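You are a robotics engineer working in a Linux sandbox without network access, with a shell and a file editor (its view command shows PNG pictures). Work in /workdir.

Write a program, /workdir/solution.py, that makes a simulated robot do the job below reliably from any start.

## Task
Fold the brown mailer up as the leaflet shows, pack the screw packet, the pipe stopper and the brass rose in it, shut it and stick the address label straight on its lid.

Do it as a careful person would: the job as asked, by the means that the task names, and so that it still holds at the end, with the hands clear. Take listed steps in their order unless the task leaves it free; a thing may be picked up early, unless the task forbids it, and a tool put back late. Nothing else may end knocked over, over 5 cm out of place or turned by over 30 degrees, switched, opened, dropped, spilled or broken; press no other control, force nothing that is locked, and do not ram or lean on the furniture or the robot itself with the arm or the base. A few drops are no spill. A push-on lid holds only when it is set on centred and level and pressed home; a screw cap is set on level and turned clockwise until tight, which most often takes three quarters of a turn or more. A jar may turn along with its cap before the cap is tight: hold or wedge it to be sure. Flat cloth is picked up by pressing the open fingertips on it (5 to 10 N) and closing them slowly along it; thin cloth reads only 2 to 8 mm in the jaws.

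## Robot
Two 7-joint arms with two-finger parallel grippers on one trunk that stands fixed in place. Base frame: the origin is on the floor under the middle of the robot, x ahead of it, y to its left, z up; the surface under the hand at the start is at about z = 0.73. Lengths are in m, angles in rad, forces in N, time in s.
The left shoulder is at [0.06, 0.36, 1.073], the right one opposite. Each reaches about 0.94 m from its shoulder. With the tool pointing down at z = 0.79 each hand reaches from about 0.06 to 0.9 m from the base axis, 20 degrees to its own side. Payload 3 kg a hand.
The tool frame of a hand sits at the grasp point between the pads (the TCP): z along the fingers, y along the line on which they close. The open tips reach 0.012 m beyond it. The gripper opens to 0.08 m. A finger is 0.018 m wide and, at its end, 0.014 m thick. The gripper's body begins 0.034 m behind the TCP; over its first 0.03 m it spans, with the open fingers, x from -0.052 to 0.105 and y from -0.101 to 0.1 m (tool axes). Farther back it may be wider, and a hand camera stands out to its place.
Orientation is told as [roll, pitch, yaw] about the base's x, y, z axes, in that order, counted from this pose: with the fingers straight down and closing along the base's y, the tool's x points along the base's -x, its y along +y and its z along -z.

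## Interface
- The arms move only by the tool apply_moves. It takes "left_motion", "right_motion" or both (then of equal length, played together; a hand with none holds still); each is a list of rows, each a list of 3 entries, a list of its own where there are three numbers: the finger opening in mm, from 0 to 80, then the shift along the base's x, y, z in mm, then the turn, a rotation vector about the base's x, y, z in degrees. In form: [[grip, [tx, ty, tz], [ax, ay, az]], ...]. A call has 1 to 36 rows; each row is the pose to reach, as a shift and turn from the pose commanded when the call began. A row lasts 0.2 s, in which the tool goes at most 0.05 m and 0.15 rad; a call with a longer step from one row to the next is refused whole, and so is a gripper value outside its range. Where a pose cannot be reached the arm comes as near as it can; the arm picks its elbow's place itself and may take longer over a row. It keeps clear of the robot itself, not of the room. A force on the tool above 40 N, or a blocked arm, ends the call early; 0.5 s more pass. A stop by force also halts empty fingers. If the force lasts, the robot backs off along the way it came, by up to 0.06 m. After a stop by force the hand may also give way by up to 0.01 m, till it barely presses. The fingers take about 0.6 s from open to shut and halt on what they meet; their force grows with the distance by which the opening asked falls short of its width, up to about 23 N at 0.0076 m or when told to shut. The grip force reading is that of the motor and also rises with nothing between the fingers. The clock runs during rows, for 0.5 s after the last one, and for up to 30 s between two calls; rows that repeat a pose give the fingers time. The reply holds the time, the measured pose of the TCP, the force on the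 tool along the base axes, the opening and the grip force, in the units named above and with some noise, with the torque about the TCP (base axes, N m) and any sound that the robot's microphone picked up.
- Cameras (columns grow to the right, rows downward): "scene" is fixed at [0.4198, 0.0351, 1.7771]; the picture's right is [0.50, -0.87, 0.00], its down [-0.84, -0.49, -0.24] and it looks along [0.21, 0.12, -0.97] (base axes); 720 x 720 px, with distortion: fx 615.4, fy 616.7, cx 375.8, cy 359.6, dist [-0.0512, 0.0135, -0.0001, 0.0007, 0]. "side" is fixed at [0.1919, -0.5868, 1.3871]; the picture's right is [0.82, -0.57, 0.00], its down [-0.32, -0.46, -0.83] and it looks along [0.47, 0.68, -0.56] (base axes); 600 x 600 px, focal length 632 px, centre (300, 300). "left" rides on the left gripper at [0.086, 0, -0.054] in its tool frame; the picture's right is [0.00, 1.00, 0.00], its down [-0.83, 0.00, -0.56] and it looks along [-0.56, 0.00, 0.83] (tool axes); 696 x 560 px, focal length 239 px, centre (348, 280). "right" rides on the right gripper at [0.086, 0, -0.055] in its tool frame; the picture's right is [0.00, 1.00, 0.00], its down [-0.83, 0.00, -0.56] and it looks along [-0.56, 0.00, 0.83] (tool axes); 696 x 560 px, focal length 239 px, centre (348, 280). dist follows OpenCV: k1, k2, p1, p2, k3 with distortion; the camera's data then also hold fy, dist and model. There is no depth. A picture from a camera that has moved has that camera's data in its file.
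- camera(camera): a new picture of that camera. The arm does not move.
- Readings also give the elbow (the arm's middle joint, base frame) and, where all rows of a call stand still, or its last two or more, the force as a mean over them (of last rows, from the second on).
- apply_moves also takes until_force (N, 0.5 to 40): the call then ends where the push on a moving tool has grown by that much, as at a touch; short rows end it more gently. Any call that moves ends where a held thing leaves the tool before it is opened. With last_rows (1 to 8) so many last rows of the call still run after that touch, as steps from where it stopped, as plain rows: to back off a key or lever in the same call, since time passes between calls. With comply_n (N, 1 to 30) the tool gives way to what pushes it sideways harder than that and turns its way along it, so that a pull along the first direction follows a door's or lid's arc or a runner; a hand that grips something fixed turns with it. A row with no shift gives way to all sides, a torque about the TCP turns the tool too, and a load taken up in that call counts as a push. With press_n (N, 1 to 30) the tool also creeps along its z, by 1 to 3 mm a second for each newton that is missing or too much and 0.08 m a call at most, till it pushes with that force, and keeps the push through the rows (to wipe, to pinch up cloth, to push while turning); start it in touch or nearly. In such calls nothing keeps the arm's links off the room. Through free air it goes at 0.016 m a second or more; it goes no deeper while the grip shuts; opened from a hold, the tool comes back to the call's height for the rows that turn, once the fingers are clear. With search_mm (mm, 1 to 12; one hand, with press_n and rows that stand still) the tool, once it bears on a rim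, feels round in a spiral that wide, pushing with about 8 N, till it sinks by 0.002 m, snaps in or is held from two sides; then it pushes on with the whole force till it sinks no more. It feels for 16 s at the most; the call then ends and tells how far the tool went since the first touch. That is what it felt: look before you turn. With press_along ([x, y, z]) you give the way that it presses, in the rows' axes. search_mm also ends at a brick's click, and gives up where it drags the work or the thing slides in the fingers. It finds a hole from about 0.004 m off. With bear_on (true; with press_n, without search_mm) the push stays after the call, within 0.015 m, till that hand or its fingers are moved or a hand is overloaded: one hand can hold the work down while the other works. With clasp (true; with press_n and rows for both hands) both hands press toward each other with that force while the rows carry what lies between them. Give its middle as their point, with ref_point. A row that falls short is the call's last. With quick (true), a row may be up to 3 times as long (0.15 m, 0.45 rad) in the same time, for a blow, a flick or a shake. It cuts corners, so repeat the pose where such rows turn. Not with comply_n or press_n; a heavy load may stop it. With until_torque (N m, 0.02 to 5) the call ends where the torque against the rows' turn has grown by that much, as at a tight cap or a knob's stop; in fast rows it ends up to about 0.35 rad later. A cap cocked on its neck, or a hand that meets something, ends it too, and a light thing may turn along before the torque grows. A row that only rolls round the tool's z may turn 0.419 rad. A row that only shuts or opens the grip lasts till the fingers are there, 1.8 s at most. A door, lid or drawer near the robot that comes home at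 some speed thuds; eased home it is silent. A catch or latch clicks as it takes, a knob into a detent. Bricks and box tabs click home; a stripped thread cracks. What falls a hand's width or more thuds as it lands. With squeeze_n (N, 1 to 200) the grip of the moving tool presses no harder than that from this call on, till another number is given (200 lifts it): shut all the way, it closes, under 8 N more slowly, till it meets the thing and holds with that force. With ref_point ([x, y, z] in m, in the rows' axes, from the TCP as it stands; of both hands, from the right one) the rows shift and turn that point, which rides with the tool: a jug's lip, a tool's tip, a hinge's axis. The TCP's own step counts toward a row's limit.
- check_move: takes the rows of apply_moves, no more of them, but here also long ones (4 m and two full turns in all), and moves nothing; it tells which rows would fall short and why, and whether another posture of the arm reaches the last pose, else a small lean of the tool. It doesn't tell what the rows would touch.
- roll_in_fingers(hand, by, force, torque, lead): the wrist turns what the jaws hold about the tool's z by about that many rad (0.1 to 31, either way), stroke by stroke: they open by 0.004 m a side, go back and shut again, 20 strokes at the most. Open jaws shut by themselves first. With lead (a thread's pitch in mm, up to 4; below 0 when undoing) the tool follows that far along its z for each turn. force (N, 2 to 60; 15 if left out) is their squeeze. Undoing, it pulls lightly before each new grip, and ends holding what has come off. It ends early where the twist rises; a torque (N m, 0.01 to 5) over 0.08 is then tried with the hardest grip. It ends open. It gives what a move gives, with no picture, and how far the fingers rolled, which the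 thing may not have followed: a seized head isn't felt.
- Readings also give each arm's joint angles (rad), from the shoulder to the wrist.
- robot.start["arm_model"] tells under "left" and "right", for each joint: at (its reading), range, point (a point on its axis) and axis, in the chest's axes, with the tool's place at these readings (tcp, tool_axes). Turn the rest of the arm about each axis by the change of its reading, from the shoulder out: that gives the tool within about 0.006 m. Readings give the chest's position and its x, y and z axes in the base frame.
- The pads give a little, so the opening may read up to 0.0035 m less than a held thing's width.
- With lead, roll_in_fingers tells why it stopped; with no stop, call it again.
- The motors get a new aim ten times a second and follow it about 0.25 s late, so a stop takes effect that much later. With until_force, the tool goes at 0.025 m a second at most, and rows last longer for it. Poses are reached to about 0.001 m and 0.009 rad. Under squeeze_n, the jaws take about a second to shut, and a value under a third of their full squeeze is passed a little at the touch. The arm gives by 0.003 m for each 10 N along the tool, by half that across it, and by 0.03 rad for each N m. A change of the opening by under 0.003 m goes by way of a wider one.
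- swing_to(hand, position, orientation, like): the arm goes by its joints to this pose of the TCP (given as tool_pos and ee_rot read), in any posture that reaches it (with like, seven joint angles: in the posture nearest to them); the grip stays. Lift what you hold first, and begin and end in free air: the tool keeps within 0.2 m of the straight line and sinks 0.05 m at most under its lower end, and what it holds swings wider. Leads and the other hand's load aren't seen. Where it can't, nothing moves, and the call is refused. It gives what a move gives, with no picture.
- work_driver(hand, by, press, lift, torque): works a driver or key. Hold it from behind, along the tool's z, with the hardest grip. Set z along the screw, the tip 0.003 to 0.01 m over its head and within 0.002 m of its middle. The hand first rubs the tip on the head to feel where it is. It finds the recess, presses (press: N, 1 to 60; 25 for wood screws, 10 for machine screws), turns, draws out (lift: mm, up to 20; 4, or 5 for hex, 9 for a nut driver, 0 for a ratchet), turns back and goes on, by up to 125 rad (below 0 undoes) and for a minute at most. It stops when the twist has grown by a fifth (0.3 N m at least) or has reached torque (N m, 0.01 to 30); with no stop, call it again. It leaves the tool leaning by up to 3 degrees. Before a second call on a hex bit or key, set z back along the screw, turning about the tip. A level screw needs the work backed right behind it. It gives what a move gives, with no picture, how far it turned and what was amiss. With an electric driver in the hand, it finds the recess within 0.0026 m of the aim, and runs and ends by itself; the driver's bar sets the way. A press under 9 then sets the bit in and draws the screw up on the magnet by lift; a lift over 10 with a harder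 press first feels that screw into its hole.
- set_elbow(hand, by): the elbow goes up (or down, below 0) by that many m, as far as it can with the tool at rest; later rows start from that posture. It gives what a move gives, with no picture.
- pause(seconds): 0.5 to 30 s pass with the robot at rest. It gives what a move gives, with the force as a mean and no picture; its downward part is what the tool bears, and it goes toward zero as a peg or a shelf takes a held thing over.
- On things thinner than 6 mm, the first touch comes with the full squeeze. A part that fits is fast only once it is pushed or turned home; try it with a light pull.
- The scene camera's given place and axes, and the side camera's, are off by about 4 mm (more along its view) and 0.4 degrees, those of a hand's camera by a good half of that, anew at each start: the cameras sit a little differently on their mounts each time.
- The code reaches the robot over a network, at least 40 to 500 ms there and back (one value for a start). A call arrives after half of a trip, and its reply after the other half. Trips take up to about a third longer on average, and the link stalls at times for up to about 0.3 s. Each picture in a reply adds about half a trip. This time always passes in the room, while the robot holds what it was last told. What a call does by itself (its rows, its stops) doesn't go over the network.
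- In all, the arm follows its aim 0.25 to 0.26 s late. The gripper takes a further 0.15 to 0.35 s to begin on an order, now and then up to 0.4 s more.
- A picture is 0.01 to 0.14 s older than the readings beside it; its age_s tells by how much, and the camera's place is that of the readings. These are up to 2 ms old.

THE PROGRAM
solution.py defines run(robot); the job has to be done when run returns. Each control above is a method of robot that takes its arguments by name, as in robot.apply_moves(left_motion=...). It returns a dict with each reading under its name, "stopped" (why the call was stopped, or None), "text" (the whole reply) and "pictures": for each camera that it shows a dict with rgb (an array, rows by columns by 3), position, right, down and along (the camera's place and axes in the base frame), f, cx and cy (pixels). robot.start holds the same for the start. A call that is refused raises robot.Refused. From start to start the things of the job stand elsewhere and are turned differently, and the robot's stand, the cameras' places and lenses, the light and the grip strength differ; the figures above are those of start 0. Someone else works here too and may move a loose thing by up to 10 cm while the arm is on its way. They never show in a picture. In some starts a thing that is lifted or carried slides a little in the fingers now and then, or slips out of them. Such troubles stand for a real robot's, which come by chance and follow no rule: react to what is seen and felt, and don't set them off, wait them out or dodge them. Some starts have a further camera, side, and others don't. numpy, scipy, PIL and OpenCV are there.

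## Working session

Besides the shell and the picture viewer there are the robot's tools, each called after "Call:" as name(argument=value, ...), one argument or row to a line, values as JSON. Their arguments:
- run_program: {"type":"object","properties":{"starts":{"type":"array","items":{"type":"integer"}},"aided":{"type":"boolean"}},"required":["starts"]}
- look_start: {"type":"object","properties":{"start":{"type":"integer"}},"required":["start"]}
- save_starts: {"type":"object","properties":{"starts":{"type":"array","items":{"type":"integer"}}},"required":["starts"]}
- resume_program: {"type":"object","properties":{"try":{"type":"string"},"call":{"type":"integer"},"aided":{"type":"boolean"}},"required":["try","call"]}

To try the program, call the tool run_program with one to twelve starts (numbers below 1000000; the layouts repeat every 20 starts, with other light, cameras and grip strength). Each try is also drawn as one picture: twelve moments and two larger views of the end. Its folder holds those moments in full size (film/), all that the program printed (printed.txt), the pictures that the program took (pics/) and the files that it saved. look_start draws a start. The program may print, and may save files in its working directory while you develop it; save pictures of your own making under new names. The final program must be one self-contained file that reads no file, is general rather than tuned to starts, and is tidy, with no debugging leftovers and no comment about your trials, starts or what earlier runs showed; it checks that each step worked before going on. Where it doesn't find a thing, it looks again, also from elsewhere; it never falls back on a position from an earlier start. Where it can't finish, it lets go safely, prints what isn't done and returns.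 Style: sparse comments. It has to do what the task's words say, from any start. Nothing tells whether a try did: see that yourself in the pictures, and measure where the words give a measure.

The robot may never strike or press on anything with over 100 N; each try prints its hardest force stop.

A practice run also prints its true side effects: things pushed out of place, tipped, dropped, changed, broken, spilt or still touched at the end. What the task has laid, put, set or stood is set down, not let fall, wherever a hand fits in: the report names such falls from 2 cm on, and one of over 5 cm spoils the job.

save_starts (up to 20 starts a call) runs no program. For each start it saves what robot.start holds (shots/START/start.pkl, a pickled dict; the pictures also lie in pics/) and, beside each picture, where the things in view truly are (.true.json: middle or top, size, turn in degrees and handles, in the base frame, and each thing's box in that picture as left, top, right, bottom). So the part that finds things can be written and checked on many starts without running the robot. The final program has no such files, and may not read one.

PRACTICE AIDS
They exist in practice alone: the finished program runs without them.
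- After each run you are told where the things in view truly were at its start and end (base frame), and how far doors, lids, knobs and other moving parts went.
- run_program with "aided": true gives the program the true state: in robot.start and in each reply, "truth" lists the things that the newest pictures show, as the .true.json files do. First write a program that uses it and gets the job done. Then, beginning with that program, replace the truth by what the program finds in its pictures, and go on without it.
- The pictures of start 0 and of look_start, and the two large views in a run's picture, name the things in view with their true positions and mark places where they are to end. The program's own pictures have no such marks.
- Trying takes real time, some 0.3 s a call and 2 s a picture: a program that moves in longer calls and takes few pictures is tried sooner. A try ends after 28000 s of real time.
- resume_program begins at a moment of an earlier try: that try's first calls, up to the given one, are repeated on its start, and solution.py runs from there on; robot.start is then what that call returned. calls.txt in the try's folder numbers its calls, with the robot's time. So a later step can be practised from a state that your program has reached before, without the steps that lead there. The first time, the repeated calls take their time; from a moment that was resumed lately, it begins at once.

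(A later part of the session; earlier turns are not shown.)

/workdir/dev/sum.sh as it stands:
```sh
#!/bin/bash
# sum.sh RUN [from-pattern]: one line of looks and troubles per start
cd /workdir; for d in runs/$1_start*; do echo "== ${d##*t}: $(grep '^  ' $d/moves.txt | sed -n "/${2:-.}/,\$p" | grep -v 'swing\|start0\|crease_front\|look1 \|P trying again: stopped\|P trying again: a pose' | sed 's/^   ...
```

```bash
cd /workdir; sed -n 341,680p dev/steps.py; cat dev/log.py
```

```text
def room(M, p, yaw, others):
    """How far the hand over p keeps from the box, the leaflet and the other items."""
    R = rot(Z, yaw)
    body = [(x, y) for x in (-25, 25) for y in range(-101, 102, 25)] + [(52, 0), (-75, 0), (-113, 0)]
    body = p + np.c_[body, np.zeros(len(body))] @ R.T
    outside = lambda q, lo, hi: np.linalg.norm(np.maximum(0, np.maximum(lo - q, q - hi))[:, :2], axis=1).min()
    gaps = [outside(body, V(-62, -130, 0), V(58, 130, 0)), outside(M.on_board(body), V(240, -230, 0), V(900, 230, 0))]
    return min(gaps + [np.linalg.norm(p + R @ Y * y - q) - 42 for q in others for y in (-46, 46)])


def survey_items(A, M):
    for place in (V(30, 270, 170), V(140, 300, 190), V(-30, 330, 200), V(100, 220, 150)):
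        A.go({"left": (place, out("left"), 80)}, hold=1)
        M.look("left")
        yield M.items()


def choose_grip(A, M, name, seen):
    """The hand's yaw and lean, and the width it meets. The packet is gripped short only where nothing else fits."""
    (p, turn), width = seen[name], ITEMS[name][0]
    others = [q for other, (q, _) in seen.items() if other != name]
    if turn is None:
        grips = [(yaw, lean, width) for yaw in range(-190, -9, 10) for lean in (5, 18)]
    else:
        grips = [((turn + 100) % 180 - 190, 18, width), ((turn + 10) % 180 - 190, 18, 34)]

    def merit(grip):
        yaw, lean, w = grip
        strain = max(0, A.stretch("left", p - rot(Z, yaw) @ X * 215 * cs(lean)[1]) - REACH)
        return min(room(M, p, yaw, others), 22) - strain - abs(yaw + 50) / 40 - lean / 4 - 12 * (w < width)

    return max(grips, key=merit)


def pick(A, M, name, seen):
    h = "left"
    for _ in range(4):
        p = seen[name][0]
        yaw, lean, width = choose_grip(A, M, name, seen)
        o = tilted(yaw, lean)
        # The packet is held off its middle, since it has to go close to the lid.
        q = p - rot(Z, yaw) @ X * 12 * (width > 50) + Z * (2.5 + 9 * cs(lean)[1])
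        way = [V(*A.cmd(h)[:2], max(60, A.cmd(h)[2])), (V(q[0], max(q[1], 250), 90), o, 78)]
        A.go({h: way + [q + Z * 60, q + Z * 30]}, hold=1)
        M.shoot(h)
        seen = {**seen, name: M.items(p, 130).get(name)}
        if seen[name] is None:
            break
        shift = seen[name][0] - p
        if np.linalg.norm(shift) < 8:
            A.go({h: ease(q + shift)}, hold=1)
            if A.force(h)[2] > 6:
                break
            A.go({h: (None, None, 0)})
            if abs(A.width(h) - width + 2) > 6:
                break
            return lean, width
    A.go({h: [(None, None, 78)] * 2 + [A.at(h) + Z * 60]})
    raise Trouble(f"the {name} was not gripped")


def set_down(A, h, p, o):
    A.go({h: [(p + Z * 25, o)] + ease(p + Z)}, hold=1, carry=True)
    A.go({h: [(None, None, 78)] * 3 + [p + Z * 60]})


def pack(A, M, name):
    h = "left"
    seen = next((s for s in survey_items(A, M) if name in s), None)
    if seen is None and name in M.slipped:
        return M.packed.add(name)
    if seen is None:
        raise Trouble(f"the {name} is not to be seen")
    lean, width = pick(A, M, name, seen)
    p, o, spot = A.cmd(h), ori(0, -lean), ITEMS[name][1]
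    if width < ITEMS[name][0]:
        A.go({h: [p + Z * 20, V(p[0], 290, 25)]}, step=25, carry=True)
        set_down(A, h, V(110, 290, p[2]), tilted(-135, lean))
        return
    q = V(*spot, 63.5 - 46 * cs(lean)[0] + 17 * cs(lean)[1])
    A.go({h: [p + Z * 28, V(p[0], 250, 32), (V(-20, 250, 35), o)]}, step=35, carry=True)
    try:
        A.go({h: [V(-25, 165, 45), V(-25, 140, 90), V(-25, spot[1], 90), q + V(-5, 0, 45), q + V(-1, 0, 10), q + Z * 3, q]},
             step=30, hold=1, carry=True)
    except Trouble:
        if A.width(h) > width - 8:
            A.go({h: [V(-25, A.at(h)[1], 95), V(-25, 250, 95), V(-25, 250, 40)]}, step=25, carry=True)
            set_down(A, h, V(-25, 250, p[2]), o)
        elif A.at(h)[1] < 80:
            M.slipped.add(name)
        raise
    (M.packed if A.width(h) > width - 8 else M.slipped).add(name)
    A.go({h: [(None, None, min(80, A.width(h) + 9))] * 3 + [q + V(-5, 0, 45), V(-25, spot[1], 100), (V(-20, 220, 110), ori(-30))]})


# ---------------------------------------------------------------- shutting

HINGE = V(51.4, 0, 60.4)


def along(angle):
    return V(-cs(angle)[1], 0, cs(angle)[0])


def across(angle):
    return V(cs(angle)[0], 0, cs(angle)[1])


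def on_wing(s, angle, gap=0):
    """The front finger pushes the wing round, then pulls it toward the lid, with the rear finger behind the lid."""
    c, n = cs(angle)
    u, v = 51.4 - 35 * n + (1.5 + gap) * c, 80 + 35 * c + (1.5 + gap) * n
    pad = u + np.interp(angle, (75, 100), (14, 0))
    g = min(64, 53.5 + np.interp(angle, (125, 160), (22, 1)) - pad) if angle > 90 else 60
    return V(pad + g / 2, s * v, 126), ori(-90 * s, 0, s * np.interp(angle, (0, 45, 90, 130), (38, 48, 60, 70))), g


def fold_wing(A, M, h):
    s, k = SIDE[h], OTHER[h]
    A.go({h: (V(30, 180 * s, 165), out(h, 20)), k: (V(-40, -160 * s, 130), ori(30 * s))})
    q = V(-55, -38 * s, 58.5)
    A.go({k: [(q + V(-10, -60 * s, 52), ori(0), 34)] + ease(q, heights=(28, 14, 7, 4, 2.5, 1, 0))}, hold=1)
    bear_down(A, k, Z * 18)
    p, o, g = on_wing(s, 0, 14)
    A.go({h: [(p + V(0, 35 * s, 55), o, g), p]})
    # Backing off halfway lets the lid spring upright, so that the finger keeps its leverage.
    A.go({h: [on_wing(s, a) for a in np.linspace(0, 105, 11)]}, step=10, hold=1)
    A.go({h: [on_wing(s, a) for a in (90, 75, 60, 45)] + [on_wing(s, 35, 6)]
          + [on_wing(s, a) for a in np.linspace(45, 171, 13)]}, step=10, hold=1)
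    A.go({h: [on_wing(s, a) for a in (150, 130, 110, 90)]
          + [on_wing(s, 90)[0] + V(0, 15 * s, 5), (V(40, 150 * s, 165), out(h, 20))]}, step=20)
    A.go({k: lift_off(A, k) + [V(-50, -130 * s, 110)]})


def brace(A, k):
    """Holds the box by the outer edge of a side wall, out of the lid's way."""
    o, q = out(k, 40), V(0, 92 * SIDE[k], 60)
    z = mat(o)[:, 2]
    A.go({k: [(q - z * 70, o, 64)] + [q - z * d for d in (20, 8, 3, 1)] + [q - Z, q - Z * 2]}, hold=1)
    bear_down(A, k, V(0, 3 * SIDE[k], 17))


def shut(A, M):
    """The tuck flap is bent no farther than it must be: its spring against the front wall holds the lid."""
    h, k = "right", "left"
    hinge = HINGE - Y * 8
    brace(A, k)
    if M.angle["lid"] > 12:
        push = [hinge + along(a) * 137 - V(9, 0, 16) for a in range(80, -46, -9)]
        A.go({h: [(V(-30, -170, 150), ori(0), 0), V(-105, -130, 150), V(-105, -8, 150), push[0] - X * 12]})
        A.go({h: push}, step=15, hold=8)
        A.go({h: push[-2:-9:-1] + [V(-10, -8, 235), V(20, -200, 235)]}, step=15)
        A.go({k: [A.at(k) + V(0, 2, 3), V(0, 150, 120)]})
        return
    lid = M.angle["lid"] + 1.6 * (M.angle["back wall"] - 90)
    tip = lambda t: hinge + 99.7 * along(lid) + 52.5 * along(t) + 1.5 * across(t)
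    palm = lambda t: (tip(t) + V(15, 0, -46), out(h), 80)
    finger = lambda t: (tip(t) + X * np.interp(t, (60, 86), (32, 39)), out(h), 44)
    on_lid = lambda angle, r, lean: (hinge + r * along(angle) + 1.5 * across(angle) - across(lean) * 22, out(h, 0, -lean), 44)

    def astride(angle, tuck, lean):
        return on_lid(angle, 101.6 - 44 * cs(180 - tuck - angle + lean)[0] / cs(tuck)[1], lean)

    A.go({h: [(V(30, -150, 230), out(h), 80), V(48, -8, 230), V(48, -8, 175)]})
    A.go({h: [palm(t) for t in range(20, 87, 6)]}, step=6, hold=1)
    p, o, g = finger(38)
    A.go({h: [palm(t) for t in (70, 55, 40)] + [V(33, -8, 218), (p + Z * 17, o, g), p + Z * 5]}, step=15)
    over_ridge = (min(lid, 0) - 9, 96), (min(lid, 0) - 8, 104), (4, 103), (12, 104), (20, 106)
    A.go({h: [finger(t) for t in range(38, 91, 6)] + [astride(a, t, 0) for a, t in over_ridge]}, step=6, hold=1)
    A.go({h: [astride(a, np.interp(a, (25, 50), (106, 111)), max(0, a - 30) * 0.7) for a in range(25, 61, 5)]}, step=6, hold=1)
    A.go({h: [on_lid(a, 64, lean) for a, lean in ((63, 22), (66, 20), (70, 15), (75, 9), (80, 3), (85, -2), (90, -6), (93, -6))]},
         step=5, hold=1)
    A.go({h: A.cmd(h) - Z * 3}, step=1.5, hold=2)
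    A.dwell(10)
    A.go({h: [A.cmd(h) + Z * z for z in (2, 4, 6, 9, 13, 23, 63)] + [V(0, -170, 150)]})
    A.go({k: [A.at(k) + V(0, 2, 3), V(0, 150, 120)]})


# ---------------------------------------------------------------- label

LABEL_PLACE = V(0, -22, 62)


def seek_label(A, M):
    found = M.label_on_feeder()
    for place in (V(20, -280, 180), V(60, -360, 230), V(-20, -250, 250)):
        if found is None:
            A.go({"right": place}, hold=1)
            M.shoot("right")
            found = M.label_on_feeder()
    if found is None:
        raise Trouble("the label is not to be seen")
    return found


def take_label(A, M, h, found):
    """Lifts the edge that stands out of the feeder on the lower pad before the pinch, so that the label does not kink."""
    def on_pad(du, dz, g):
        return found[0] + T @ (V(du - 22, 6 * SIDE[h], dz) + across(-45) * 9 + across(45) * g / 2), o, g

    for _ in range(3):
        T = rot(Z, found[1])
        o = A.attitude(h, T @ mat(out(h, 0, -45)))
        above = on_pad(-4, 58, 28)[0], o + V(0, 20, 0), 28
        A.go({h: [above, on_pad(-20, 16, 28)]}, hold=1)
        M.shoot(h)
        before, found = found[0], M.label_on_feeder(h)
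        if found is None:
            break
        if np.linalg.norm(found[0] - before) < 6:
            found = (found[0] + before) / 2, 0
            A.go({h: [on_pad(-9, 2, 28), on_pad(-4, -3, 28)]}, hold=1)
            A.go({h: [on_pad(-1, -1, 24), on_pad(0, 2, 20), on_pad(0.7, 4, 16), on_pad(2, 8, 8)]}, step=3, hold=2)
            A.go({h: (None, None, 0)}, hold=2, squeeze_n=5)
            A.go({h: A.cmd(h) + Z * 14}, step=7, hold=1)
            if np.linalg.norm(A.force(h)) > 6:
                raise Trouble("the label does not come off")
            return A.go({h: A.cmd(h) + V(5, 30, 25)}, step=20)
        A.go({h: above})
    raise Trouble("the label is not where it was")


def stick_label(A, M):
    """One hand lays the label down from its far edge, the other pins it and then presses it on all over."""
    found = seek_label(A, M)
    h = "right" if A.stretch("right", found[0]) > 410 else "left"
    k, s = OTHER[h], -SIDE[h]
    if h == "left":
        A.go({k: [V(60, -260, 190), V(130, -510, 200)]})
    take_label(A, M, h, found)
    grip, R = LABEL_PLACE - Y * 6 * s, mat(out(h, 0, -45))
    over = grip + V(-3, 0, 40)
    A.go({h: [(over + Z * 25, out(h, 0, -45)), over]}, step=20)
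    A.go({k: (V(60, 190 * s, 215), None, 80)})
    seen = None
    for place, yaw in ((V(105, 35 * s, 215), -155), (V(125, 70 * s, 205), -140)):
        if seen is None:
            A.go({k: (place, ori(yaw * s))}, hold=1)
            M.shoot(k)
            seen = M.label(k, A.at(h) + R[:, 2] * 13 + Y * 6 * s, 35, 45)
    # Opening the jaws now might drop the label, so an unseen one is laid as it was gripped.
    seen = seen or (np.zeros(3), 0)
    dx, dy, _ = rot(Z, -seen[1]) @ (seen[0] + V(13, 6 * s, 0)) - V(13, 6 * s, 0)
    held, grip = A.attitude(h, rot(rot(Y, 45) @ Z, -seen[1]) @ R), grip - V(dx, dy, 0)
    q = grip + V(22 + dx, 0, 0) - R[:, 2] * (35 + dx)
    o = tilted(-112 * s, 44)
    r = LABEL_PLACE + V(22, 27 * s, 0) - mat(o)[:, 0] * 9
    A.go({h: [(q + Z * 20, held), q + Z * 12], k: [V(120, 150 * s, 150), (r + V(20, 60 * s, 45), o, 0)]}, step=25)
    A.go({h: [q + Z * 8, q, grip + V(-7, 0, 19), grip + V(-10, 0, 12.5)]}, step=3, hold=1)
    A.go({k: [r + V(3, 8 * s, 12)] + [r + Z * z for z in (5, 2, 0, -2, -4)]}, hold=2)
    A.go({h: [(None, None, 9)] * 3 + [grip + V(-25, 0, 13), grip + V(-45, 0, 23)]}, step=4, squeeze_n=200)
    A.go({h: [(V(-35, -70 * s, 105), out(h, 0, -30)), (V(20, -200 * s, 140), out(h))],
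          k: [r + Z * 5, r + V(0, 5 * s, 20), (LABEL_PLACE + V(10, 32 * s, 18), out(k))]})
    for du in (11, -11):
        A.go({k: [LABEL_PLACE + V(du, dv * s, z) for dv in (31, 15, 0, -15, -31) for z in (5, 0, -4.5, -4.5, 5)]})


# ---------------------------------------------------------------- the job

WALL_UP = 68
EAR_IN = 68
ATTEMPTS = 5


def plan(A, M):
    """Each step: what it is, how to do it, the angles that it should give, and whether it is done."""
    least = lambda names: min(M.angle[n] for n in names)
    with_ = lambda act, arg: lambda A, M: act(A, M, arg)
    walls = {"front wall": 86, "back wall": 86}
    in_place = "set the mailer in place", reposition, {}, lambda: (abs(misplacement(A, M)) < (18, 12, 4)).all()
    steps = [("find the label", seek_label, {}, lambda: M.label_at is not None or M.label_on_feeder()),
             ("crease the front wall", crease_front, {"front wall": 34}, lambda: M.angle["front wall"] > 22),
             ("draw the mailer within reach", draw_near, {}, lambda: too_far(A) < 6),
             ("raise the front and back walls", raise_walls, {**walls, "tuck flap": 30}, lambda: least(walls) >= WALL_UP)]
    for h in HANDS:
        ears = {h + " back ear": 86, h + " front ear": 86}
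        steps += [in_place, (f"fold in the {h} ears", with_(fold_ears, h), ears, lambda e=ears: least(e) >= EAR_IN)]
    for h in HANDS:
        side = {h + " outer wall": 90, h + " inner wall": 178}
        steps += [in_place, (f"roll in the {h} side", with_(lock_side, h), side, lambda h=h: M.side_holds(h))]
    steps.append(in_place)
    for name in ITEMS:
        steps.append((f"pack the {name}", with_(pack, name), {} if name == "screw packet" else None, lambda n=name: n in M.packed))
    for h in HANDS:
        wing = {h + " lid wing": 90}
        steps.append((f"fold the {h} lid wing", with_(fold_wing, h), wing, lambda w=wing: least(w) > 80))
    return steps + [("shut the lid", shut, {"lid": 91, "tuck flap": 88}, lambda: M.angle["lid"] > 84),
                    ("stick on the label", stick_label, {"lid": 91}, lambda: M.label("right", LABEL_PLACE - Z * 2, 30))]


def recover(A):
    for _ in range(3):
        back_out(A)
        try:
            return park(A)
        except Trouble:
            pass
    raise Trouble("the hands could not get clear")


def attempt(A, M, act, turned):
    try:
        act(A, M)
        if turned is None:
            return
        park(A)
    except Trouble as trouble:
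        print("trying again:", trouble)
        recover(A)
    M.look(*HANDS, turned=turned or {})


def run(robot):
    A = Arms(robot)
    M = Mailer(A)
    steps = plan(A, M)
    try:
        M.find()
        while steps:
            what, act, turned, done = steps[0]
            for _ in range(ATTEMPTS):
                if not done():
                    attempt(A, M, act, turned)
            if not done():
                raise Trouble("it did not work")
            steps.pop(0)
        print("done")
    except Trouble as trouble:
        back_out(A)
        print(f"stopped ({trouble}); not done:", "; ".join(step[0] for step in steps if step[1] is not reposition))


# ---- development logging
import pickle, builtins, sys as _sys
LOG = open("moves.txt", "w")
STEP, GOT, COUNT, ATTEMPTS = [""], {}, [0], 3
_ab = lambda n: "".join(w[0] for w in n.split())
def print(*a, **k):
    if "file" in k: return builtins.print(*a, **k, flush=True)
    builtins.print("  P", *a, file=LOG, flush=True)
    if not str(a[0]).startswith("trying"): builtins.print(" ".join(map(str, a))[:110])
def _wrap(owner, name):
    def deco(f):
        old = owner[name] if isinstance(owner, dict) else getattr(owner, name)
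        new = lambda *a, **k: f(old, *a, **k)
        owner.__setitem__(name, new) if isinstance(owner, dict) else setattr(owner, name, new)
    return deco
@_wrap(Arms, "call")
def _(old, A, control, **k):
    r = old(A, control, **k)
    if control == "camera": GOT[k["camera"]] = r
    if control == "swing_to": print("  swing", k["hand"], file=LOG)
    return r
def _truth(): return {t["name"]: t for r in GOT.values() for t in r.get("truth", [])}
def _dump(M, tag, turned, before, was):
    A, T, s = M.A, _truth(), ""
    pics = {c: {**p, "rgb": cv2.imencode(".png", p["rgb"])[1]} for r in GOT.values() for c, p in r["pictures"].items()}
    pickle.dump(dict(tag=tag, step=STEP[0], turned=turned, pics=pics, truth=T, before=before, after=dict(M.angle), was=was, error=M.error, board=getattr(M, "board", None),
                     hands={h: (*A.measured(h), A.width(h)) for h in HANDS}, locked=set(M.locked), packed=set(M.packed), sure={}), open(f"look{COUNT[0]:02d}.pkl", "wb"))
    for n in M.creases:
        t = T.get("brown mailer " + n, {}).get("now")
        if t is not None and "inner" in n: t = t + T["brown mailer " + n.replace("inner wall", "wall top")]["now"] if "brown mailer " + n.replace("inner wall", "wall top") in T else None
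        bad = t is not None and abs(t - M.angle[n]) > 7 and t > 15 and tag == "look" and n != "tuck flap"
        if abs(M.angle[n] - before[n]) > 4.5 or n in turned or bad: s += f" {_ab(n)}{M.angle[n]:.0f}" + (f"!{t:.0f}" if bad else "")
    m = T.get("brown mailer")
    if tag == "look":
        d = np.round(np.r_[A.O[:2] - was[:2], A.yaw - was[2]]).astype(int)
        if abs(d).max() > 3: s += f" d{d.tolist()}"
        if m and abs(A.O[:2] - np.array(m["centre"][:2]) * 1000).max() > 2.6: s += f" E{np.round(A.O[:2] - np.array(m['centre'][:2]) * 1000, 1).tolist()}"
        if M.misfit(M.angle) > 0.08: s += f" mis{M.misfit(M.angle):.2f}"
    print(f"  {tag}{COUNT[0]} {STEP[0]} t{A.last['clock']:.0f} c{A.clicks}" + s.replace(", ", ","), file=LOG)
    COUNT[0] += 1
@_wrap(Mailer, "shoot")
def _(old, M, *cams):
    GOT.clear(); old(M, *cams)
    if _sys._getframe(2).f_code.co_name != "look": _dump(M, "shoot", {}, M.angle, (*M.A.O[:2], M.A.yaw))
@_wrap(Mailer, "look")
def _(old, M, *hands, turned={}):
    before, was = dict(M.angle), (*M.A.O[:2], M.A.yaw)
    old(M, *hands, turned=turned); _dump(M, "look", turned, before, was)
@_wrap(Mailer, "find")
def _(old, M):
    GOT["start"] = M.A.robot.start; _dump(M, "start", {}, M.angle, (0, 0, 0)); old(M)
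@_wrap(Mailer, "label")
def _(old, M, h, around, reach, tilt=0):
    r = old(M, h, around, reach, tilt); t = _truth().get("address label")
    if STEP[0].startswith(("stick", "seek")):
        print("  label", r and (np.round(r[0][:2], 1).tolist(), float(r[1])), t and (np.round(M.A.F.T @ (np.array(t["centre"]) * 1000 - M.A.O) - around).astype(int).tolist(), round(t["yaw"] + 90 - M.A.yaw), t["tilt"]), file=LOG)
    return r
@_wrap(globals(), "attempt")
def _(old, A, M, act, turned):
    STEP[0] = act.__name__ if act.__name__ != "<lambda>" else " ".join(getattr(c.cell_contents, "__name__", c.cell_contents) for c in act.__closure__)
    print(STEP[0], file=LOG); old(A, M, act, turned)
@_wrap(Arms, "go")
def _(old, A, ways, *a, **k):
    f = _sys._getframe(2); where = f"{f.f_code.co_name}:{f.f_lineno}"
    if f.f_code.co_name == "bear_down": where = f"{f.f_back.f_code.co_name}:bear"
    try: old(A, ways, *a, **k)
    except Trouble as e:
        print("  !", where, str(e)[:200], [np.round(A.at(h)).astype(int).tolist() for h in ways], file=LOG); raise
    finally:
        s = f"{where} t{A.last['clock']:.0f} c{A.clicks}"
        for h in HANDS:
            s += f" |{h[0].upper() if h in ways else h[0]} {np.round(A.at(h), 1).tolist()} d{np.round(A.cmd(h) - A.at(h)).astype(int).tolist()} F{np.round(A.force(h)).astype(int).tolist()} w{A.width(h):.0f}"
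            if h in ways: s += f" e{A.last[h + '_elbow'][2]:.2f} q" + ",".join(f"{x:.1f}" for x in A.last[h + "_joint angles"][3:])
        extra = [l[:220] for l in A.last["text"].split("\n") if not l.startswith(("clock", "left_", "right_", "chest", "left joints", "right joints", "stops so far"))]
        print(s.replace(", ", ","), *extra, file=LOG)
```

```bash
cd /workdir; mkdir -p dev/old089; cp dev/arms.py dev/sight.py dev/steps.py dev/log.py dev/old089/; ls runs/089_start101 runs/089_start111 runs/089_start106 | head -80; bash dev/sum.sh 089 . 40
```

```text
runs/089_start101:
calls.txt
film.png
look00.pkl
look01.pkl
look02.pkl
look03.pkl
look04.pkl
look05.pkl
look06.pkl
look07.pkl
look08.pkl
look09.pkl
look10.pkl
look11.pkl
look12.pkl
look13.pkl
look14.pkl
look15.pkl
look16.pkl
look17.pkl
look18.pkl
look19.pkl
moves.txt
printed.txt
solution.py

runs/089_start106:
calls.txt
film.png
look00.pkl
moves.txt
printed.txt
solution.py

runs/089_start111:
calls.txt
film.png
look00.pkl
look01.pkl
look02.pkl
look03.pkl
look04.pkl
moves.txt
printed.txt
solution.py
== 100: |draw_near d[5,-1,0]|W|W tf58|W fw89 bw87 tf36|reposition|El fw74 bw70 lfe89 lbe85|Er fw88 bw88 rfe86 rbe86|Sl|Sl liw72|Sl c1 low89 liw180 d[7,2,0]|reposition c1|Sr c1|Sr c1 riw71|Sr c2 row89 riw172!179|reposition c2|pack brass rose c2|pack brass rose c2|pack pipe stopper c2|pack pipe stopper c2|pack screw packet c2|pack screw packet c2|pack screw packet c2|Gl c2 llw92|Gr c2 rlw89|  ! shut:1121 row 23 (r hand) 46 N  [[14, -7, 157]]|shut c2 l7 tf41|shut c2 l91 tf85|  label ([22.0, 26.0], -0.5) ([22, 26, 0], -1, 0)|stick_label c2|  label ([22.0, 26.0], 0.0) ([22, 26, 0], -1, 0)|stick_label c2|  label ([1.0, 0.5], 1.0) ([0, 1, 3], 0, 35)|stick_label c2 l88 d[4,-3,0]|  label ([-5.0, 0.5], 0.0) ([-5, 1, 0], 0, 3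)|  label ([-5.0, 0.5], 0.0) ([-5, 1, 0], 0, 3)|  label ([-5.0, 0.5], 0.0) ([-5, 1, 0], 0, 3)|  P done|
== 101: |W|W tf57|W fw88 bw87 tf30|El fw76 bw69 lfe88 lbe86|Er fw88 bw87 rfe90 rbe89|Sl|Sl liw74|Sl c1 low89 liw178 d[5,0,0]|reposition c1|Sr c1|Sr c1 riw73|  ! roll_in:889 row 7 (r hand) 40 N  [[-18, -208, 69]]|Sr c1 row38 riw52!42|Sr c1 riw52!42|  ! roll_in:889 row 7 (r hand) 40 N  [[-17, -208, 75]]|Sr c1 row43 riw43|Sr c1|  ! roll_in:889 row 7 (r hand) 40 N  [[-19, -207, 78]]|Sr c1 row39 riw50!42|  P stopped (it did not work); not done: roll in the r side; pack the brass rose; pack the pipe stop|
== 102: |W|W tf56|W fw87 bw87 tf32|El fw75 bw69 lfe90 lbe85|Er fw87 bw87 rfe92 rbe84|Sl|Sl liw74|Sl c1 low89 liw178 d[6,1,0]|reposition c1|Sr c1|Sr c1 riw72|Sr c2 row89 riw178|reposition c2|pack brass rose c2|pack brass rose c2|pack pipe stopper c2|pack pipe stopper c2|  ! pack:1033 row 8 (l hand): the held thing left the tool; the commanded pose is now the measured o|pack pipe stopper c2|pack pipe stopper c2|pack pipe stopper c2|pack screw packet c2|pack screw packet c2|  ! pack:1033 row 14 (l hand): the held thing left the tool; the commanded pose is now the measured |pack screw packet c2|pack screw packet c2|pack screw packet c2|pack screw packet c2|Gl c2 llw89 E[-2.6,1.1]|Gr c2 rlw91 E[-4.2,1.0]|shut c2 l91 tf81|  label ([-23.5, 21.0], -3.0) ([-22, 20, 0], -3, 0)|stick_label c2|  label ([-22.0, 21.0], -3.5) ([-22, 20, 0], -3, 0)|stick_label c2|  label ([0.0, -1.0], 0.5) ([0, -2, 0], -1, 47)|stick_label c2 l91 d[1,-4,0]|  label ([-3.0, 0.0], -0.75) ([-1, 0, 0], 0, 3)|  label ([-3.0, 0.0], -0.75) ([-1, 0, 0], 0, 3)|
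== 103: |W|W tf58|W fw89 bw86 tf30|El fw76 bw70 lfe90 lbe85|Er fw89 bw87 rfe87 rbe87|Sl|Sl liw72|Sl c1 low89 liw178 d[6,1,0]|reposition c1|Sr c1|Sr c1 riw72|Sr c2 row89 riw174|reposition c2|pack brass rose c2|pack brass rose c2|pack pipe stopper c2|pack pipe stopper c2|pack screw packet c2|pack screw packet c2|pack screw packet c2|Gl c2 llw89|Gr c2 rlw89|shut c2 l91 tf88|  label ([-27.5, 21.5], -2.5) ([-27, 21, 0], -2, 0)|stick_label c2|  label ([-26.0, 21.5], -2.25) ([-27, 21, 0], -2, 0)|stick_label c2|  label ([0.0, -1.0], 1.0) ([0, -1, -1], 1, 47)|stick_label c2 l88|  label ([-3.5, -1.0], -1.0) ([-3, 0, 0], -1, 3)|  label ([-3.5, -1.0], -1.0) ([-3, 0, 0], -1, 3)|  label ([-3.5, -1.0], -1.0) ([-3, 0, 0], -1, 3)|  P done|
== 106:   P stopped (it found no way there; nothing moved); not done: find the label; crease the front wall;|
== 108: |W|W tf57|W fw87 bw87 tf25|El fw75 bw70 lfe88 lbe85|Er fw87 bw88 rfe93 rbe87|Sl|Sl liw71|Sl c1 low89 liw179 d[6,-1,0]|reposition c1|Sr c1|Sr c1 riw74|Sr c2 row89 riw178|reposition c2|pack brass rose c2|pack brass rose c2|pack pipe stopper c2|pack pipe stopper c2|pack screw packet c2|pack screw packet c2|pack screw packet c2|Gl c2 llw90|Gr c2 rlw89|shut c2 l92 tf100|  label ([-12.5, 26.5], -0.25) ([-12, 27, 0], 0, 0)|stick_label c2|  label ([-10.5, 26.5], -1.75) ([-12, 27, 0], 0, 0)|stick_label c2|  label ([-1.5, 0.0], 1.0) ([-1, 0, 0], 1, 46)|stick_label c2 l91|  label ([-2.0, -2.5], -0.25) ([-1, -1, 0], 0, 3)|  label ([-2.0, -2.5], -0.25) ([-1, -1, 0], 0, 3)|  label ([-2.0, -2.5], -0.25) ([-1, -1, 0], 0, 3)|  P done|
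== 111: ||||  P stopped (the flat mailer is not to be seen); not done: find the label; crease the front wall; dr|
== 112: |W|W tf55|W fw87 bw86 tf30|El fw74 bw69 lfe89 lbe85|Er fw87 bw87 rfe87 rbe84|Sl|Sl liw72|Sl c1 low89 liw178 d[7,-1,0]|reposition c1|Sr c1|Sr c1 riw71|Sr c2 row88 riw178|reposition c2|pack brass rose c2|pack brass rose c2|pack pipe stopper c2|pack pipe stopper c2|pack screw packet c2|pack screw packet c2|pack screw packet c2|Gl c2 llw91 d[4,-3,-3]|Gr c2 rlw89|shut c2 l88 tf87|  label ([-8.0, 26.0], 0.25) ([-7, 26, 0], 1, 0)|stick_label c2|  label ([-6.5, 25.5], 0.25) ([-7, 26, 0], 1, 0)|stick_label c2|  label ([-4.0, -1.0], 0.75) ([2, 0, 7], 1, 8)|stick_label c2 l91|  label ([2.0, 1.0], 1.0) ([3, 1, 0], 0, 3)|  label ([2.0, 1.0], 1.0) ([3, 1, 0], 0, 3)|  label ([2.0, 1.0], 1.0) ([3, 1, 0], 0, 3)|  P done|
== 114: |draw_near d[6,0,0]|W|W tf57|W fw89 bw87 tf33|reposition|El fw76 bw70 lfe88 lbe86|Er fw88 bw87 rfe87 rbe82|Sl|Sl liw72|Sl c1 low89 liw178 d[6,-2,0]|reposition c1|Sr c1|Sr c1 riw72|Sr c2 rbe82!89 row89 riw175|reposition c2|pack brass rose c2|pack brass rose c2|pack pipe stopper c2|pack pipe stopper c2|pack screw packet c2|pack screw packet c2|pack screw packet c2|Gl c2 llw91|Gr c2 rlw90|shut c2 l91 tf82|  label ([29.0, 26.5], 0.75) ([30, 26, 0], 1, 0)|stick_label c2|  label ([30.5, 26.0], 1.0) ([30, 26, 0], 1, 0)|stick_label c2|  label ([-0.5, -0.5], 0.5) ([-2, 0, 1], 0, 47)|stick_label c2 l88|  label ([-1.0, -1.0], 0.5) ([-2, 0, 0], 0, 3)|  label ([-1.0, -1.0], 0.5) ([-2, 0, 0], 0, 3)|  label ([-1.0, -1.0], 0.5) ([-2, 0, 0], 0, 3)|  P done|
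== 115: |W|W tf58|W fw88 bw87 tf37|El fw77 bw69 lfe87 lbe84|Er fw86 bw87 rfe92 rbe86|Sl|Sl liw73|  ! roll_in:893 row 5 (r hand) 40 N  [[-10, 79, 25]]|Sl low50 liw87|Sl|Sl c1 low89 liw180 d[6,-1,0]|reposition c1|Sr c1|Sr c1 riw71|  ! roll_in:889 row 7 (r hand) 40 N  [[-20, -205, 65]]|Sr c1 row42 riw44 d[6,3,-5]|Sr c1|Sr c2 row88 riw175|reposition c2|pack brass rose c2 mis0.13|pack brass rose c2|  ! pack:1033 row 11 (l hand): the held thing left the tool; the commanded pose is now the measured |pack brass rose c2|pack brass rose c2|pack brass rose c2|pack pipe stopper c2|pack pipe stopper c2|pack screw packet c2|pack screw packet c2|pack screw packet c2|Gl c2 llw88|Gr c2 rlw88|shut c2 l91 tf103|  label None ([-68, 23, 0], -1, 0)|stick_label c2|  label ([-69.5, 22.5], -0.75) ([-68, 23, 0], -1, 0)|stick_label c2|  label ([-67.0, 24.0], -0.5) ([-68, 23, 0], -1, 0)|stick_label c2|
== 117: |W|W tf56|W fw88 bw87 tf30|El fw76 bw70 lfe85 lbe85|Er fw88 bw87 rfe87 rbe87|Sl|Sl liw74|Sl c1 low89 liw178 d[6,0,0]|reposition c1|Sr c1|Sr c1 riw71|Sr c2 row87 riw176|reposition c2|pack brass rose c2|pack brass rose c2|pack pipe stopper c2|pack pipe stopper c2|pack pipe stopper c2|pack screw packet c2|pack screw packet c2|pack screw packet c2|Gl c2 bw89 llw89|Gr c2 rlw93|shut c2 fw83 l91 tf88|  label ([-20.5, 24.5], -2.25) ([-20, 24, 0], -3, 0)|stick_label c2|  label ([-19.0, 25.0], -2.5) ([-20, 24, 0], -3, 0)|stick_label c2|  label ([5.0, 0.5], 0.0) ([3, 0, -1], 0, 39)|stick_label c2 l91 d[0,-4,0]|  label ([-3.5, -0.5], 1.25) ([-4, -1, 0], 1, 3)|  label ([-3.5, -0.5], 1.25) ([-4, -1, 0], 1, 3)|  label ([-3.5, -0.5], 1.25) ([-4, -1, 0], 1, 3)|  P done|
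== 119: |draw_near d[7,1,0]|W|W tf56|W fw91 bw86 tf56|El fw74 bw69 lfe88 lbe85|Er fw89 bw87 rfe86 rbe87|Sl|Sl liw72|Sl c1 low89 liw180 d[7,-1,0]|reposition c1|Sr c1|Sr c1 riw71|Sr c2 row89 riw178|reposition c2|pack brass rose c2 mis0.11|pack brass rose c2|pack pipe stopper c2|pack pipe stopper c2|pack screw packet c2|pack screw packet c2|pack screw packet c2|Gl c2 fw93 llw88|Gr c2 rlw88|shut c2 fw85 l90 tf86|  label ([36.5, 22.5], -1.25) ([37, 23, 0], -1, 0)|stick_label c2|  label ([37.0, 22.5], -0.25) ([37, 23, 0], -1, 0)|stick_label c2|  label ([1.5, 0.5], -0.25) ([0, 0, 0], 0, 46)|stick_label c2 l87|  label ([-4.0, -1.0], 0.25) ([-4, -1, 0], 0, 3)|  label ([-4.0, -1.0], 0.25) ([-4, -1, 0], 0, 3)|  label ([-4.0, -1.0], 0.25) ([-4, -1, 0], 0, 3)|  P done|
```

```bash
cd /workdir
awk '/^lock_side right/{c++} c==1' runs/089_start101/moves.txt | cut -c1-260 | head -50; echo; echo ---- 115; awk '/^lock_side right/{c++} c==1' runs/089_start115/moves.txt | grep 'lift_outer\|roll_in' | cut -c1-260; echo --- 103;  awk '/^lock_side right/{c++} c==1' runs/089_start103/moves.txt | grep 'lift_outer\|roll_in' | cut -c1-260
```

```text
lock_side right
pinch_front:696 t528 c1 |L [-53.1,61.6,69.7] d[0,0,0] F[0,0,0] w34 e1.15 q2.6,-1.7,0.9,0.0 |R [-10.0,-200.3,129.6] d[0,0,0] F[0,-1,0] w61 e1.34 q2.6,-0.7,0.8,1.0
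pinch_front:697 t530 c1 |L [-51.5,52.0,24.9] d[0,0,1] F[0,0,0] w3 e1.13 q2.6,-1.8,0.9,0.1 |r [-10.0,-200.4,129.6] d[0,0,0] F[0,0,0] w61
lock_side:bear t532 c1 |L [-52.0,51.9,24.8] d[0,0,-4] F[2,1,13] w3 e1.13 q2.6,-1.8,0.9,0.1 |r [-10.1,-200.4,129.7] d[0,0,0] F[0,0,0] w61
lock_side:bear t533 c1 |L [-51.9,51.8,24.8] d[0,1,-4] F[1,2,14] w3 e1.13 q2.6,-1.8,0.9,0.1 |r [-10.1,-200.4,129.7] d[0,0,0] F[-1,0,1] w61
  look13 lock_side right t533 c1
crease_inner:861 t535 c1 |l [-51.7,52.5,24.8] d[0,1,-4] F[0,0,13] w3 |R [-23.9,-231.4,35.4] d[2,1,0] F[0,0,0] w0 e1.32 q2.6,-1.2,0.5,1.2
pry:644 t538 c1 |l [-51.7,52.4,24.7] d[0,1,-4] F[0,1,12] w3 |R [-21.8,-226.3,1.2] d[0,0,1] F[-1,0,0] w0 e1.30 q2.6,-1.3,0.5,1.3
pry:646 t540 c1 |l [-51.8,52.4,24.7] d[0,1,-4] F[-1,3,13] w3 |R [-22.1,-224.7,1.3] d[0,1,0] F[0,-3,1] w0 e1.30 q2.6,-1.3,0.5,1.4
pry:650 t543 c1 |l [-51.5,53.1,24.7] d[0,0,-4] F[-2,6,14] w3 |R [-22.0,-212.2,40.3] d[0,1,-1] F[0,-4,2] w0 e1.33 q2.6,-1.1,0.5,1.2
stand_up:658 t545 c1 |l [-51.5,52.9,24.7] d[0,0,-4] F[-2,2,13] w3 |R [-22.8,-226.6,2.7] d[1,-1,0] F[0,0,0] w0 e1.30 q2.6,-1.3,0.4,1.3
stand_up:660 t550 c1 |l [-51.4,53.4,24.6] d[0,0,-4] F[0,2,12] w3 |R [-22.6,-206.2,47.6] d[0,1,0] F[1,-3,1] w0 e1.33 q2.6,-1.1,0.5,1.2
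crease_inner:864 t554 c1 |l [-51.1,53.2,24.5] d[0,0,-4] F[0,2,14] w3 |R [-9.9,-134.4,38.9] d[0,-1,-1] F[0,0,1] w0 e1.31 q2.5,-1.1,0.6,1.3
crease_inner:866 t563 c1 |l [-51.2,53.0,24.5] d[0,0,-4] F[-1,3,14] w3 |R [-11.8,-167.5,99.6] d[2,-3,0] F[0,1,-1] w76 e1.35 q2.6,-0.8,0.6,1.1
  look14 lock_side right t563 c1 riw73
lift_outer:872 t568 c1 |l [-52.2,52.0,24.5] d[0,0,-4] F[0,3,13] w3 |R [-8.5,-151.4,29.9] d[0,-2,0] F[-1,2,1] w3 e1.31 q2.5,-1.1,0.5,1.3
lift_outer:875 t574 c1 |l [-52.2,51.7,25.3] d[0,1,-5] F[-1,1,13] w3 |R [-7.9,-93.0,94.8] d[0,-1,0] F[-1,-1,-3] w3 e1.33 q2.4,-0.9,0.7,1.3
lift_outer:876 t577 c1 |l [-52.3,51.1,24.4] d[0,1,-4] F[1,-3,13] w3 |R [-8.3,-132.9,76.1] d[0,-2,0] F[0,0,-1] w62 e1.33 q2.5,-0.9,0.6,1.2
lift_outer:877 t579 c1 |l [-52.3,51.1,24.2] d[0,1,-4] F[0,-3,12] w3 |R [-10.2,-189.6,124.9] d[0,0,0] F[0,0,-1] w76 e1.36 q2.6,-0.8,0.6,1.0
  ! roll_in:889 stopped in row 7 (right hand): the force on the tool passed its limit at 40 N (the readings are from after the stop); the commanded pose is now the measured one [[-18, -208, 69]]
roll_in:889 t581 c1 |l [-52.4,51.3,24.2] d[0,-1,-1] F[-1,2,4] w3 |R [-18.0,-207.6,69.2] d[0,0,0] F[-2,1,2] w62 e1.24 q2.6,-0.8,0.5,0.6 stopped in row 7 (right hand): the force on the tool passed its limit at 40 N (the readings are from after the stop); the com
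  P trying again: stopped in row 7 (right hand): the force on the tool passed its limit at 40 N (the readings are from after the stop); the commanded pose is now the measured one
back_out:238 t583 c1 |L [-56.4,64.2,69.9] d[2,-1,0] F[0,-1,1] w17 e1.15 q2.7,-1.7,0.9,0.0 |r [-17.6,-206.5,74.1] d[0,-1,-5] F[1,0,0] w62
back_out:238 t585 c1 |L [-56.3,64.9,139.7] d[2,-1,0] F[0,1,0] w17 e1.18 q2.7,-1.5,1.0,-0.0 |r [-17.7,-206.6,74.1] d[0,-1,-5] F[0,1,0] w62
back_out:238 t587 c1 |L [20.1,201.0,139.7] d[0,-1,0] F[1,0,0] w17 e1.21 q2.6,-1.3,1.2,-0.4 |r [-17.9,-206.4,73.5] d[0,-1,-5] F[0,2,0] w62
back_out:238 t589 c1 |l [20.5,200.4,140.0] d[-1,0,0] F[0,-1,0] w17 |R [-7.5,-229.7,112.9] d[-1,0,0] F[0,2,0] w76 e1.25 q2.6,-0.6,0.7,0.5
back_out:238 t590 c1 |l [20.5,200.5,140.0] d[-1,-1,0] F[1,0,0] w17 |R [-7.8,-228.5,138.5] d[0,-1,1] F[0,0,1] w76 e1.25 q2.6,-0.6,0.7,0.5
back_out:238 t594 c1 |l [20.4,200.4,140.0] d[0,0,0] F[0,-1,0] w17 |R [20.1,-200.1,139.9] d[0,0,0] F[0,-1,0] w76 e1.28 q2.5,-1.1,1.0,-0.4
park:221 t596 c1 |L [20.0,200.0,150.7] d[0,0,-1] F[0,0,1] w80 e1.21 q2.6,-1.3,1.3,-0.4 |R [20.4,-200.1,150.1] d[0,0,0] F[0,0,1] w80 e1.29 q2.5,-1.1,1.0,-0.4
  look15 lock_side right t596 c1 row38 riw52!42

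---- 115
lift_outer:872 t550 c1 |l [-50.9,51.4,24.7] d[-1,1,-4] F[0,2,14] w3 |R [-8.3,-151.8,30.8] d[0,-2,-1] F[-1,4,0] w3 e1.25 q2.4,-1.3,0.8,1.5
lift_outer:875 t556 c1 |l [-50.5,51.8,25.2] d[-1,1,-5] F[0,1,14] w3 |R [-8.0,-93.4,94.9] d[0,0,0] F[0,-1,-4] w3 e1.27 q2.3,-1.1,0.9,1.5
lift_outer:876 t558 c1 |l [-50.9,51.6,24.6] d[-1,1,-4] F[0,-3,14] w3 |R [-8.3,-133.7,76.7] d[0,-1,-1] F[0,0,0] w62 e1.27 q2.4,-1.1,0.8,1.4
lift_outer:877 t560 c1 |l [-50.9,51.6,24.4] d[-1,1,-4] F[0,-2,12] w3 |R [-10.7,-188.6,125.9] d[1,-1,-1] F[0,0,0] w76 e1.30 q2.5,-1.1,0.9,1.3
  ! roll_in:889 stopped in row 7 (right hand): the force on the tool passed its limit at 40 N (the readings are from after the stop); the commanded pose is now the measured one [[-20, -205, 65]]
roll_in:889 t562 c1 |l [-50.8,51.9,24.3] d[0,0,0] F[0,2,1] w3 |R [-19.7,-204.5,65.4] d[0,0,0] F[1,1,0] w62 e1.17 q2.5,-1.1,0.7,0.9 stopped in row 7 (right hand): the force on the tool passed its limit at 40 N (the readings are from after the stop); the command
--- 103
lift_outer:872 t577 c1 |l [-51.9,52.7,26.6] d[0,1,-6] F[0,1,14] w3 |R [-9.4,-150.7,30.1] d[1,-3,0] F[-1,3,0] w3 e1.31 q2.5,-1.2,0.5,1.2
lift_outer:875 t584 c1 |l [-52.1,52.8,27.4] d[0,1,-7] F[0,2,16] w3 |R [-9.8,-93.4,95.3] d[2,-1,-1] F[0,-1,-4] w2 e1.34 q2.5,-0.9,0.6,1.1
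lift_outer:876 t587 c1 |l [-52.3,51.9,26.1] d[0,2,-6] F[2,-3,13] w3 |R [-9.8,-132.6,76.7] d[2,-2,-1] F[1,0,0] w62 e1.33 q2.6,-1.0,0.6,1.1
lift_outer:877 t589 c1 |l [-52.3,51.9,25.9] d[0,2,-6] F[1,-3,14] w2 |R [-12.8,-186.4,126.6] d[3,-4,-2] F[1,1,0] w76 e1.35 q2.7,-0.8,0.7,0.9
roll_in:889 t591 c1 |l [-52.4,52.0,25.9] d[0,2,-6] F[0,-1,14] w2 |R [-20.5,-208.0,55.5] d[3,0,2] F[1,1,1] w62 e1.22 q2.6,-0.8,0.7,0.4
roll_in:890 t594 c1 |l [-52.4,52.3,25.8] d[0,1,-6] F[0,-1,13] w2 |R [-14.6,-112.4,57.7] d[1,-1,0] F[0,-1,1] w62 e1.24 q2.6,-0.9,0.4,0.7
roll_in:891 t597 c1 |l [-52.4,52.4,25.8] d[0,1,-6] F[1,-1,13] w2 |R [-10.9,-64.3,57.6] d[1,0,0] F[-1,-3,1] w62 e1.27 q2.6,-1.0,0.0,1.0
roll_in:892 t603 c1 |l [-52.2,52.8,26.0] d[0,1,-6] F[-1,-1,14] w2 |R [-9.0,-69.6,27.4] d[-1,0,0] F[0,0,1] w43 e1.32 q2.5,-1.1,0.3,1.3
roll_in:893 t605 c1 |l [-52.0,53.1,26.0] d[0,0,-6] F[-1,1,14] w2 |R [-10.1,-80.8,24.8] d[0,-1,-1] F[0,4,1] w21 e1.32 q2.5,-1.0,0.4,1.3
```

```bash
cd /workdir; cat runs/089_start106/moves.txt | cut -c1-300; cat runs/089_start106/calls.txt | cut -c1-300; cat dev/replay.py dev/lk.py dev/t_mis.py
```

```text
  start0  t0 c0
park:221 t5 c0 |L [20.1,199.0,150.0] d[0,1,0] F[-1,0,0] w80 e1.39 q2.5,-0.0,0.6,-1.3 |R [19.8,-200.7,149.8] d[0,1,0] F[0,0,0] w80 e1.37 q2.4,-0.0,0.6,-1.1
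park:224 t6 c0 |L [19.4,200.5,275.7] d[1,-1,-1] F[0,0,0] w80 e1.40 q2.4,0.0,0.9,-1.4 |r [19.8,-200.6,149.8] d[0,1,0] F[0,0,0] w80
  swing left
park:226 t12 c0 |L [20.6,200.0,149.9] d[-1,0,0] F[0,0,0] w80 e1.26 q2.4,-1.1,1.1,-0.6 |r [19.6,-200.7,149.9] d[0,1,0] F[0,0,1] w80
park:224 t14 c0 |l [20.7,200.0,149.8] d[-1,0,0] F[1,0,0] w80 |R [19.6,-201.0,276.3] d[0,1,-1] F[0,0,-1] w80 e1.39 q2.3,0.0,0.9,-1.1
back_out:238 t16 c0 |L [21.2,200.2,196.7] d[0,0,0] F[0,0,0] w80 e1.27 q2.4,-1.0,1.2,-0.6 |r [19.7,-201.1,276.2] d[0,1,-1] F[0,-1,-1] w80
back_out:238 t18 c0 |L [20.0,200.1,140.9] d[1,0,-1] F[1,-1,0] w80 e1.26 q2.4,-1.1,1.1,-0.6 |r [19.5,-201.2,276.3] d[1,1,-1] F[0,0,0] w80
back_out:238 t19 c0 |L [19.2,199.9,140.7] d[1,0,-1] F[0,0,0] w80 e1.26 q2.4,-1.1,1.1,-0.6 |r [19.5,-201.1,276.2] d[1,1,-1] F[0,-1,0] w80
back_out:238 t21 c0 |l [19.2,199.9,140.7] d[1,0,-1] F[0,-1,0] w80 |R [20.2,-201.1,322.0] d[-1,0,1] F[0,1,1] w80 e1.40 q2.2,0.0,1.1,-1.1
back_out:238 t24 c0 |l [19.2,199.9,140.7] d[1,0,-1] F[0,0,0] w80 |R [20.1,-201.0,138.0] d[-1,0,2] F[0,0,0] w80 e1.37 q2.4,-0.0,0.6,-1.1
back_out:238 t25 c0 |l [19.2,199.9,140.7] d[1,0,-1] F[0,-1,0] w80 |R [20.5,-199.8,138.3] d[0,0,2] F[0,0,1] w80 e1.37 q2.4,-0.0,0.6,-1.1
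  P stopped (it found no way there; nothing moved); not done: find the label; crease the front wall; draw the mailer within reach; raise the front and back walls; fold in the left ears; fold in the right ears; roll in the left side; roll in the right side; pack the brass rose; pack the pipe stopper;
1 4.6 s apply_moves
2 6.2 s apply_moves
3 10.3 s swing_to
4 12.2 s apply_moves
5 13.9 s apply_moves
6 16.4 s apply_moves
7 17.8 s apply_moves
8 18.9 s apply_moves
9 21.0 s apply_moves
10 23.9 s apply_moves
11 25.0 s apply_moves
import sys, glob, pickle, time, math, numpy as np, cv2, os
sys.path.insert(0,'/workdir/dev'); import lk
G={}; exec(compile(open('/workdir/dev/arms.py').read(),'arms','exec'),G); exec(compile(open('/workdir/dev/sight.py').read(),'sight','exec'),G)
exec(os.environ.get('SET',''),G)
G['park']=lambda A:None
class FA(G['Arms']):
    def __init__(s): s.frame(0,0,0); s.robot=s
    def call(s,control,camera): return {'pictures':s.d['pics']}
    def measured(s,h): return s.d['hands'][h][:2]
    def width(s,h): return s.d['hands'][h][2]
def true_pose(d):
    T=d['truth']; m=T.get('brown mailer')
    if not m: return None
    ax=[t['axis'] for n,t in T.items() if n.endswith(('front wall','back wall'))]
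    return m['centre'][0]*1000,m['centre'][1]*1000,(math.degrees(math.atan(-ax[0][0]/ax[0][1])) if ax else m['yaw']+90)
def perr(A,d):
    t=true_pose(d)
    return np.array([A.O[0]-t[0],A.O[1]-t[1],A.yaw-t[2]]) if t else np.zeros(3)
def begin(run):
    fs=sorted(glob.glob(run+'/look*.pkl')); A=FA(); M=G['Mailer'](A)
    A.start={'pictures':lk.load(fs[0])['pics']}; A.d=lk.load(fs[1]); M.find(); return A,M,fs
def draw(M,scale=1):
    out=[]
    for v in M.views:
        im=M.A.d['pics'][v.name]['rgb'][:,:,::-1].copy() if v.name!='scene' else np.uint8(np.clip(np.exp(v.light)*70,0,255))[...,None].repeat(3,2)
        p,q,n=M.net.rim(M.angle,v,slice(None)); hid=M.net.hidden(M.angle,v.C,p)
        im=cv2.resize(im,None,fx=scale,fy=scale)
        for a in q[~hid]: cv2.circle(im,tuple(np.int32(np.clip((a+.5)*scale,-99,9999)).tolist()),1,(0,0,255),-1)
        out.append(im)
    return out
if __name__=='__main__':
    E=[]
    for run in sys.argv[1:]:
        t=time.time(); A,M,fs=begin(run); E.append(perr(A,A.d))
        print(run[5:],np.round(E[-1],2),f'mis{M.misfit(M.angle):.2f}',np.round(M.middle-A.O)[:2],*[np.round(e,1) for e in M.error.values()][:1],f'{time.time()-t:.1f}s')
    print(np.mean(E,0),np.std(E,0))
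import pickle,cv2,numpy as np,sys
def load(f):
    d=pickle.load(open(f,'rb'))
    for p in d['pics'].values(): p['rgb']=cv2.imdecode(p['rgb'],1)
    return d
if __name__=='__main__':
    ims=[]
    for f in sys.argv[2:]:
        d=load(f); r=[cv2.resize(p['rgb'][:,:,::-1],(int(560*p['rgb'].shape[1]/p['rgb'].shape[0]),560)) for p in d['pics'].values()]
        ims.append(np.hstack(r))
    w=max(i.shape[1] for i in ims)
    cv2.imwrite(sys.argv[1],np.vstack([np.pad(i,((0,0),(0,w-i.shape[1]),(0,0))) for i in ims]))
import sys; sys.path.insert(0,'/workdir/dev')
from replay import *
for run in sys.argv[1:]:
    fs=sorted(glob.glob(run+'/look*.pkl')); A=FA(); M=G['Mailer'](A)
    A.start={'pictures':lk.load(fs[0])['pics']}; A.d=lk.load(fs[1])
    first=M.views=[G['View'](c,A.start['pictures'][c]) for c in G['CAMERAS']]
    M.find_board(); M.shoot(*G['CAMERAS']); M.views+=first; M.find_board()
    M.adopt(M.search({**M.angle,'x':M.middle[0],'y':M.middle[1]},210))
    print(run[5:],'%.3f'%M.misfit(M.angle),np.round(perr(A,A.d),1),[ '%.2f'%(1-G['total'](v.coarse,v.cover(M.net.polygons(M.angle),2))/(1+np.maximum(v.coarse,0).sum())) for v in M.views], np.round(np.linalg.norm(np.diff(M.board,axis=0),axis=1))[:2])
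```

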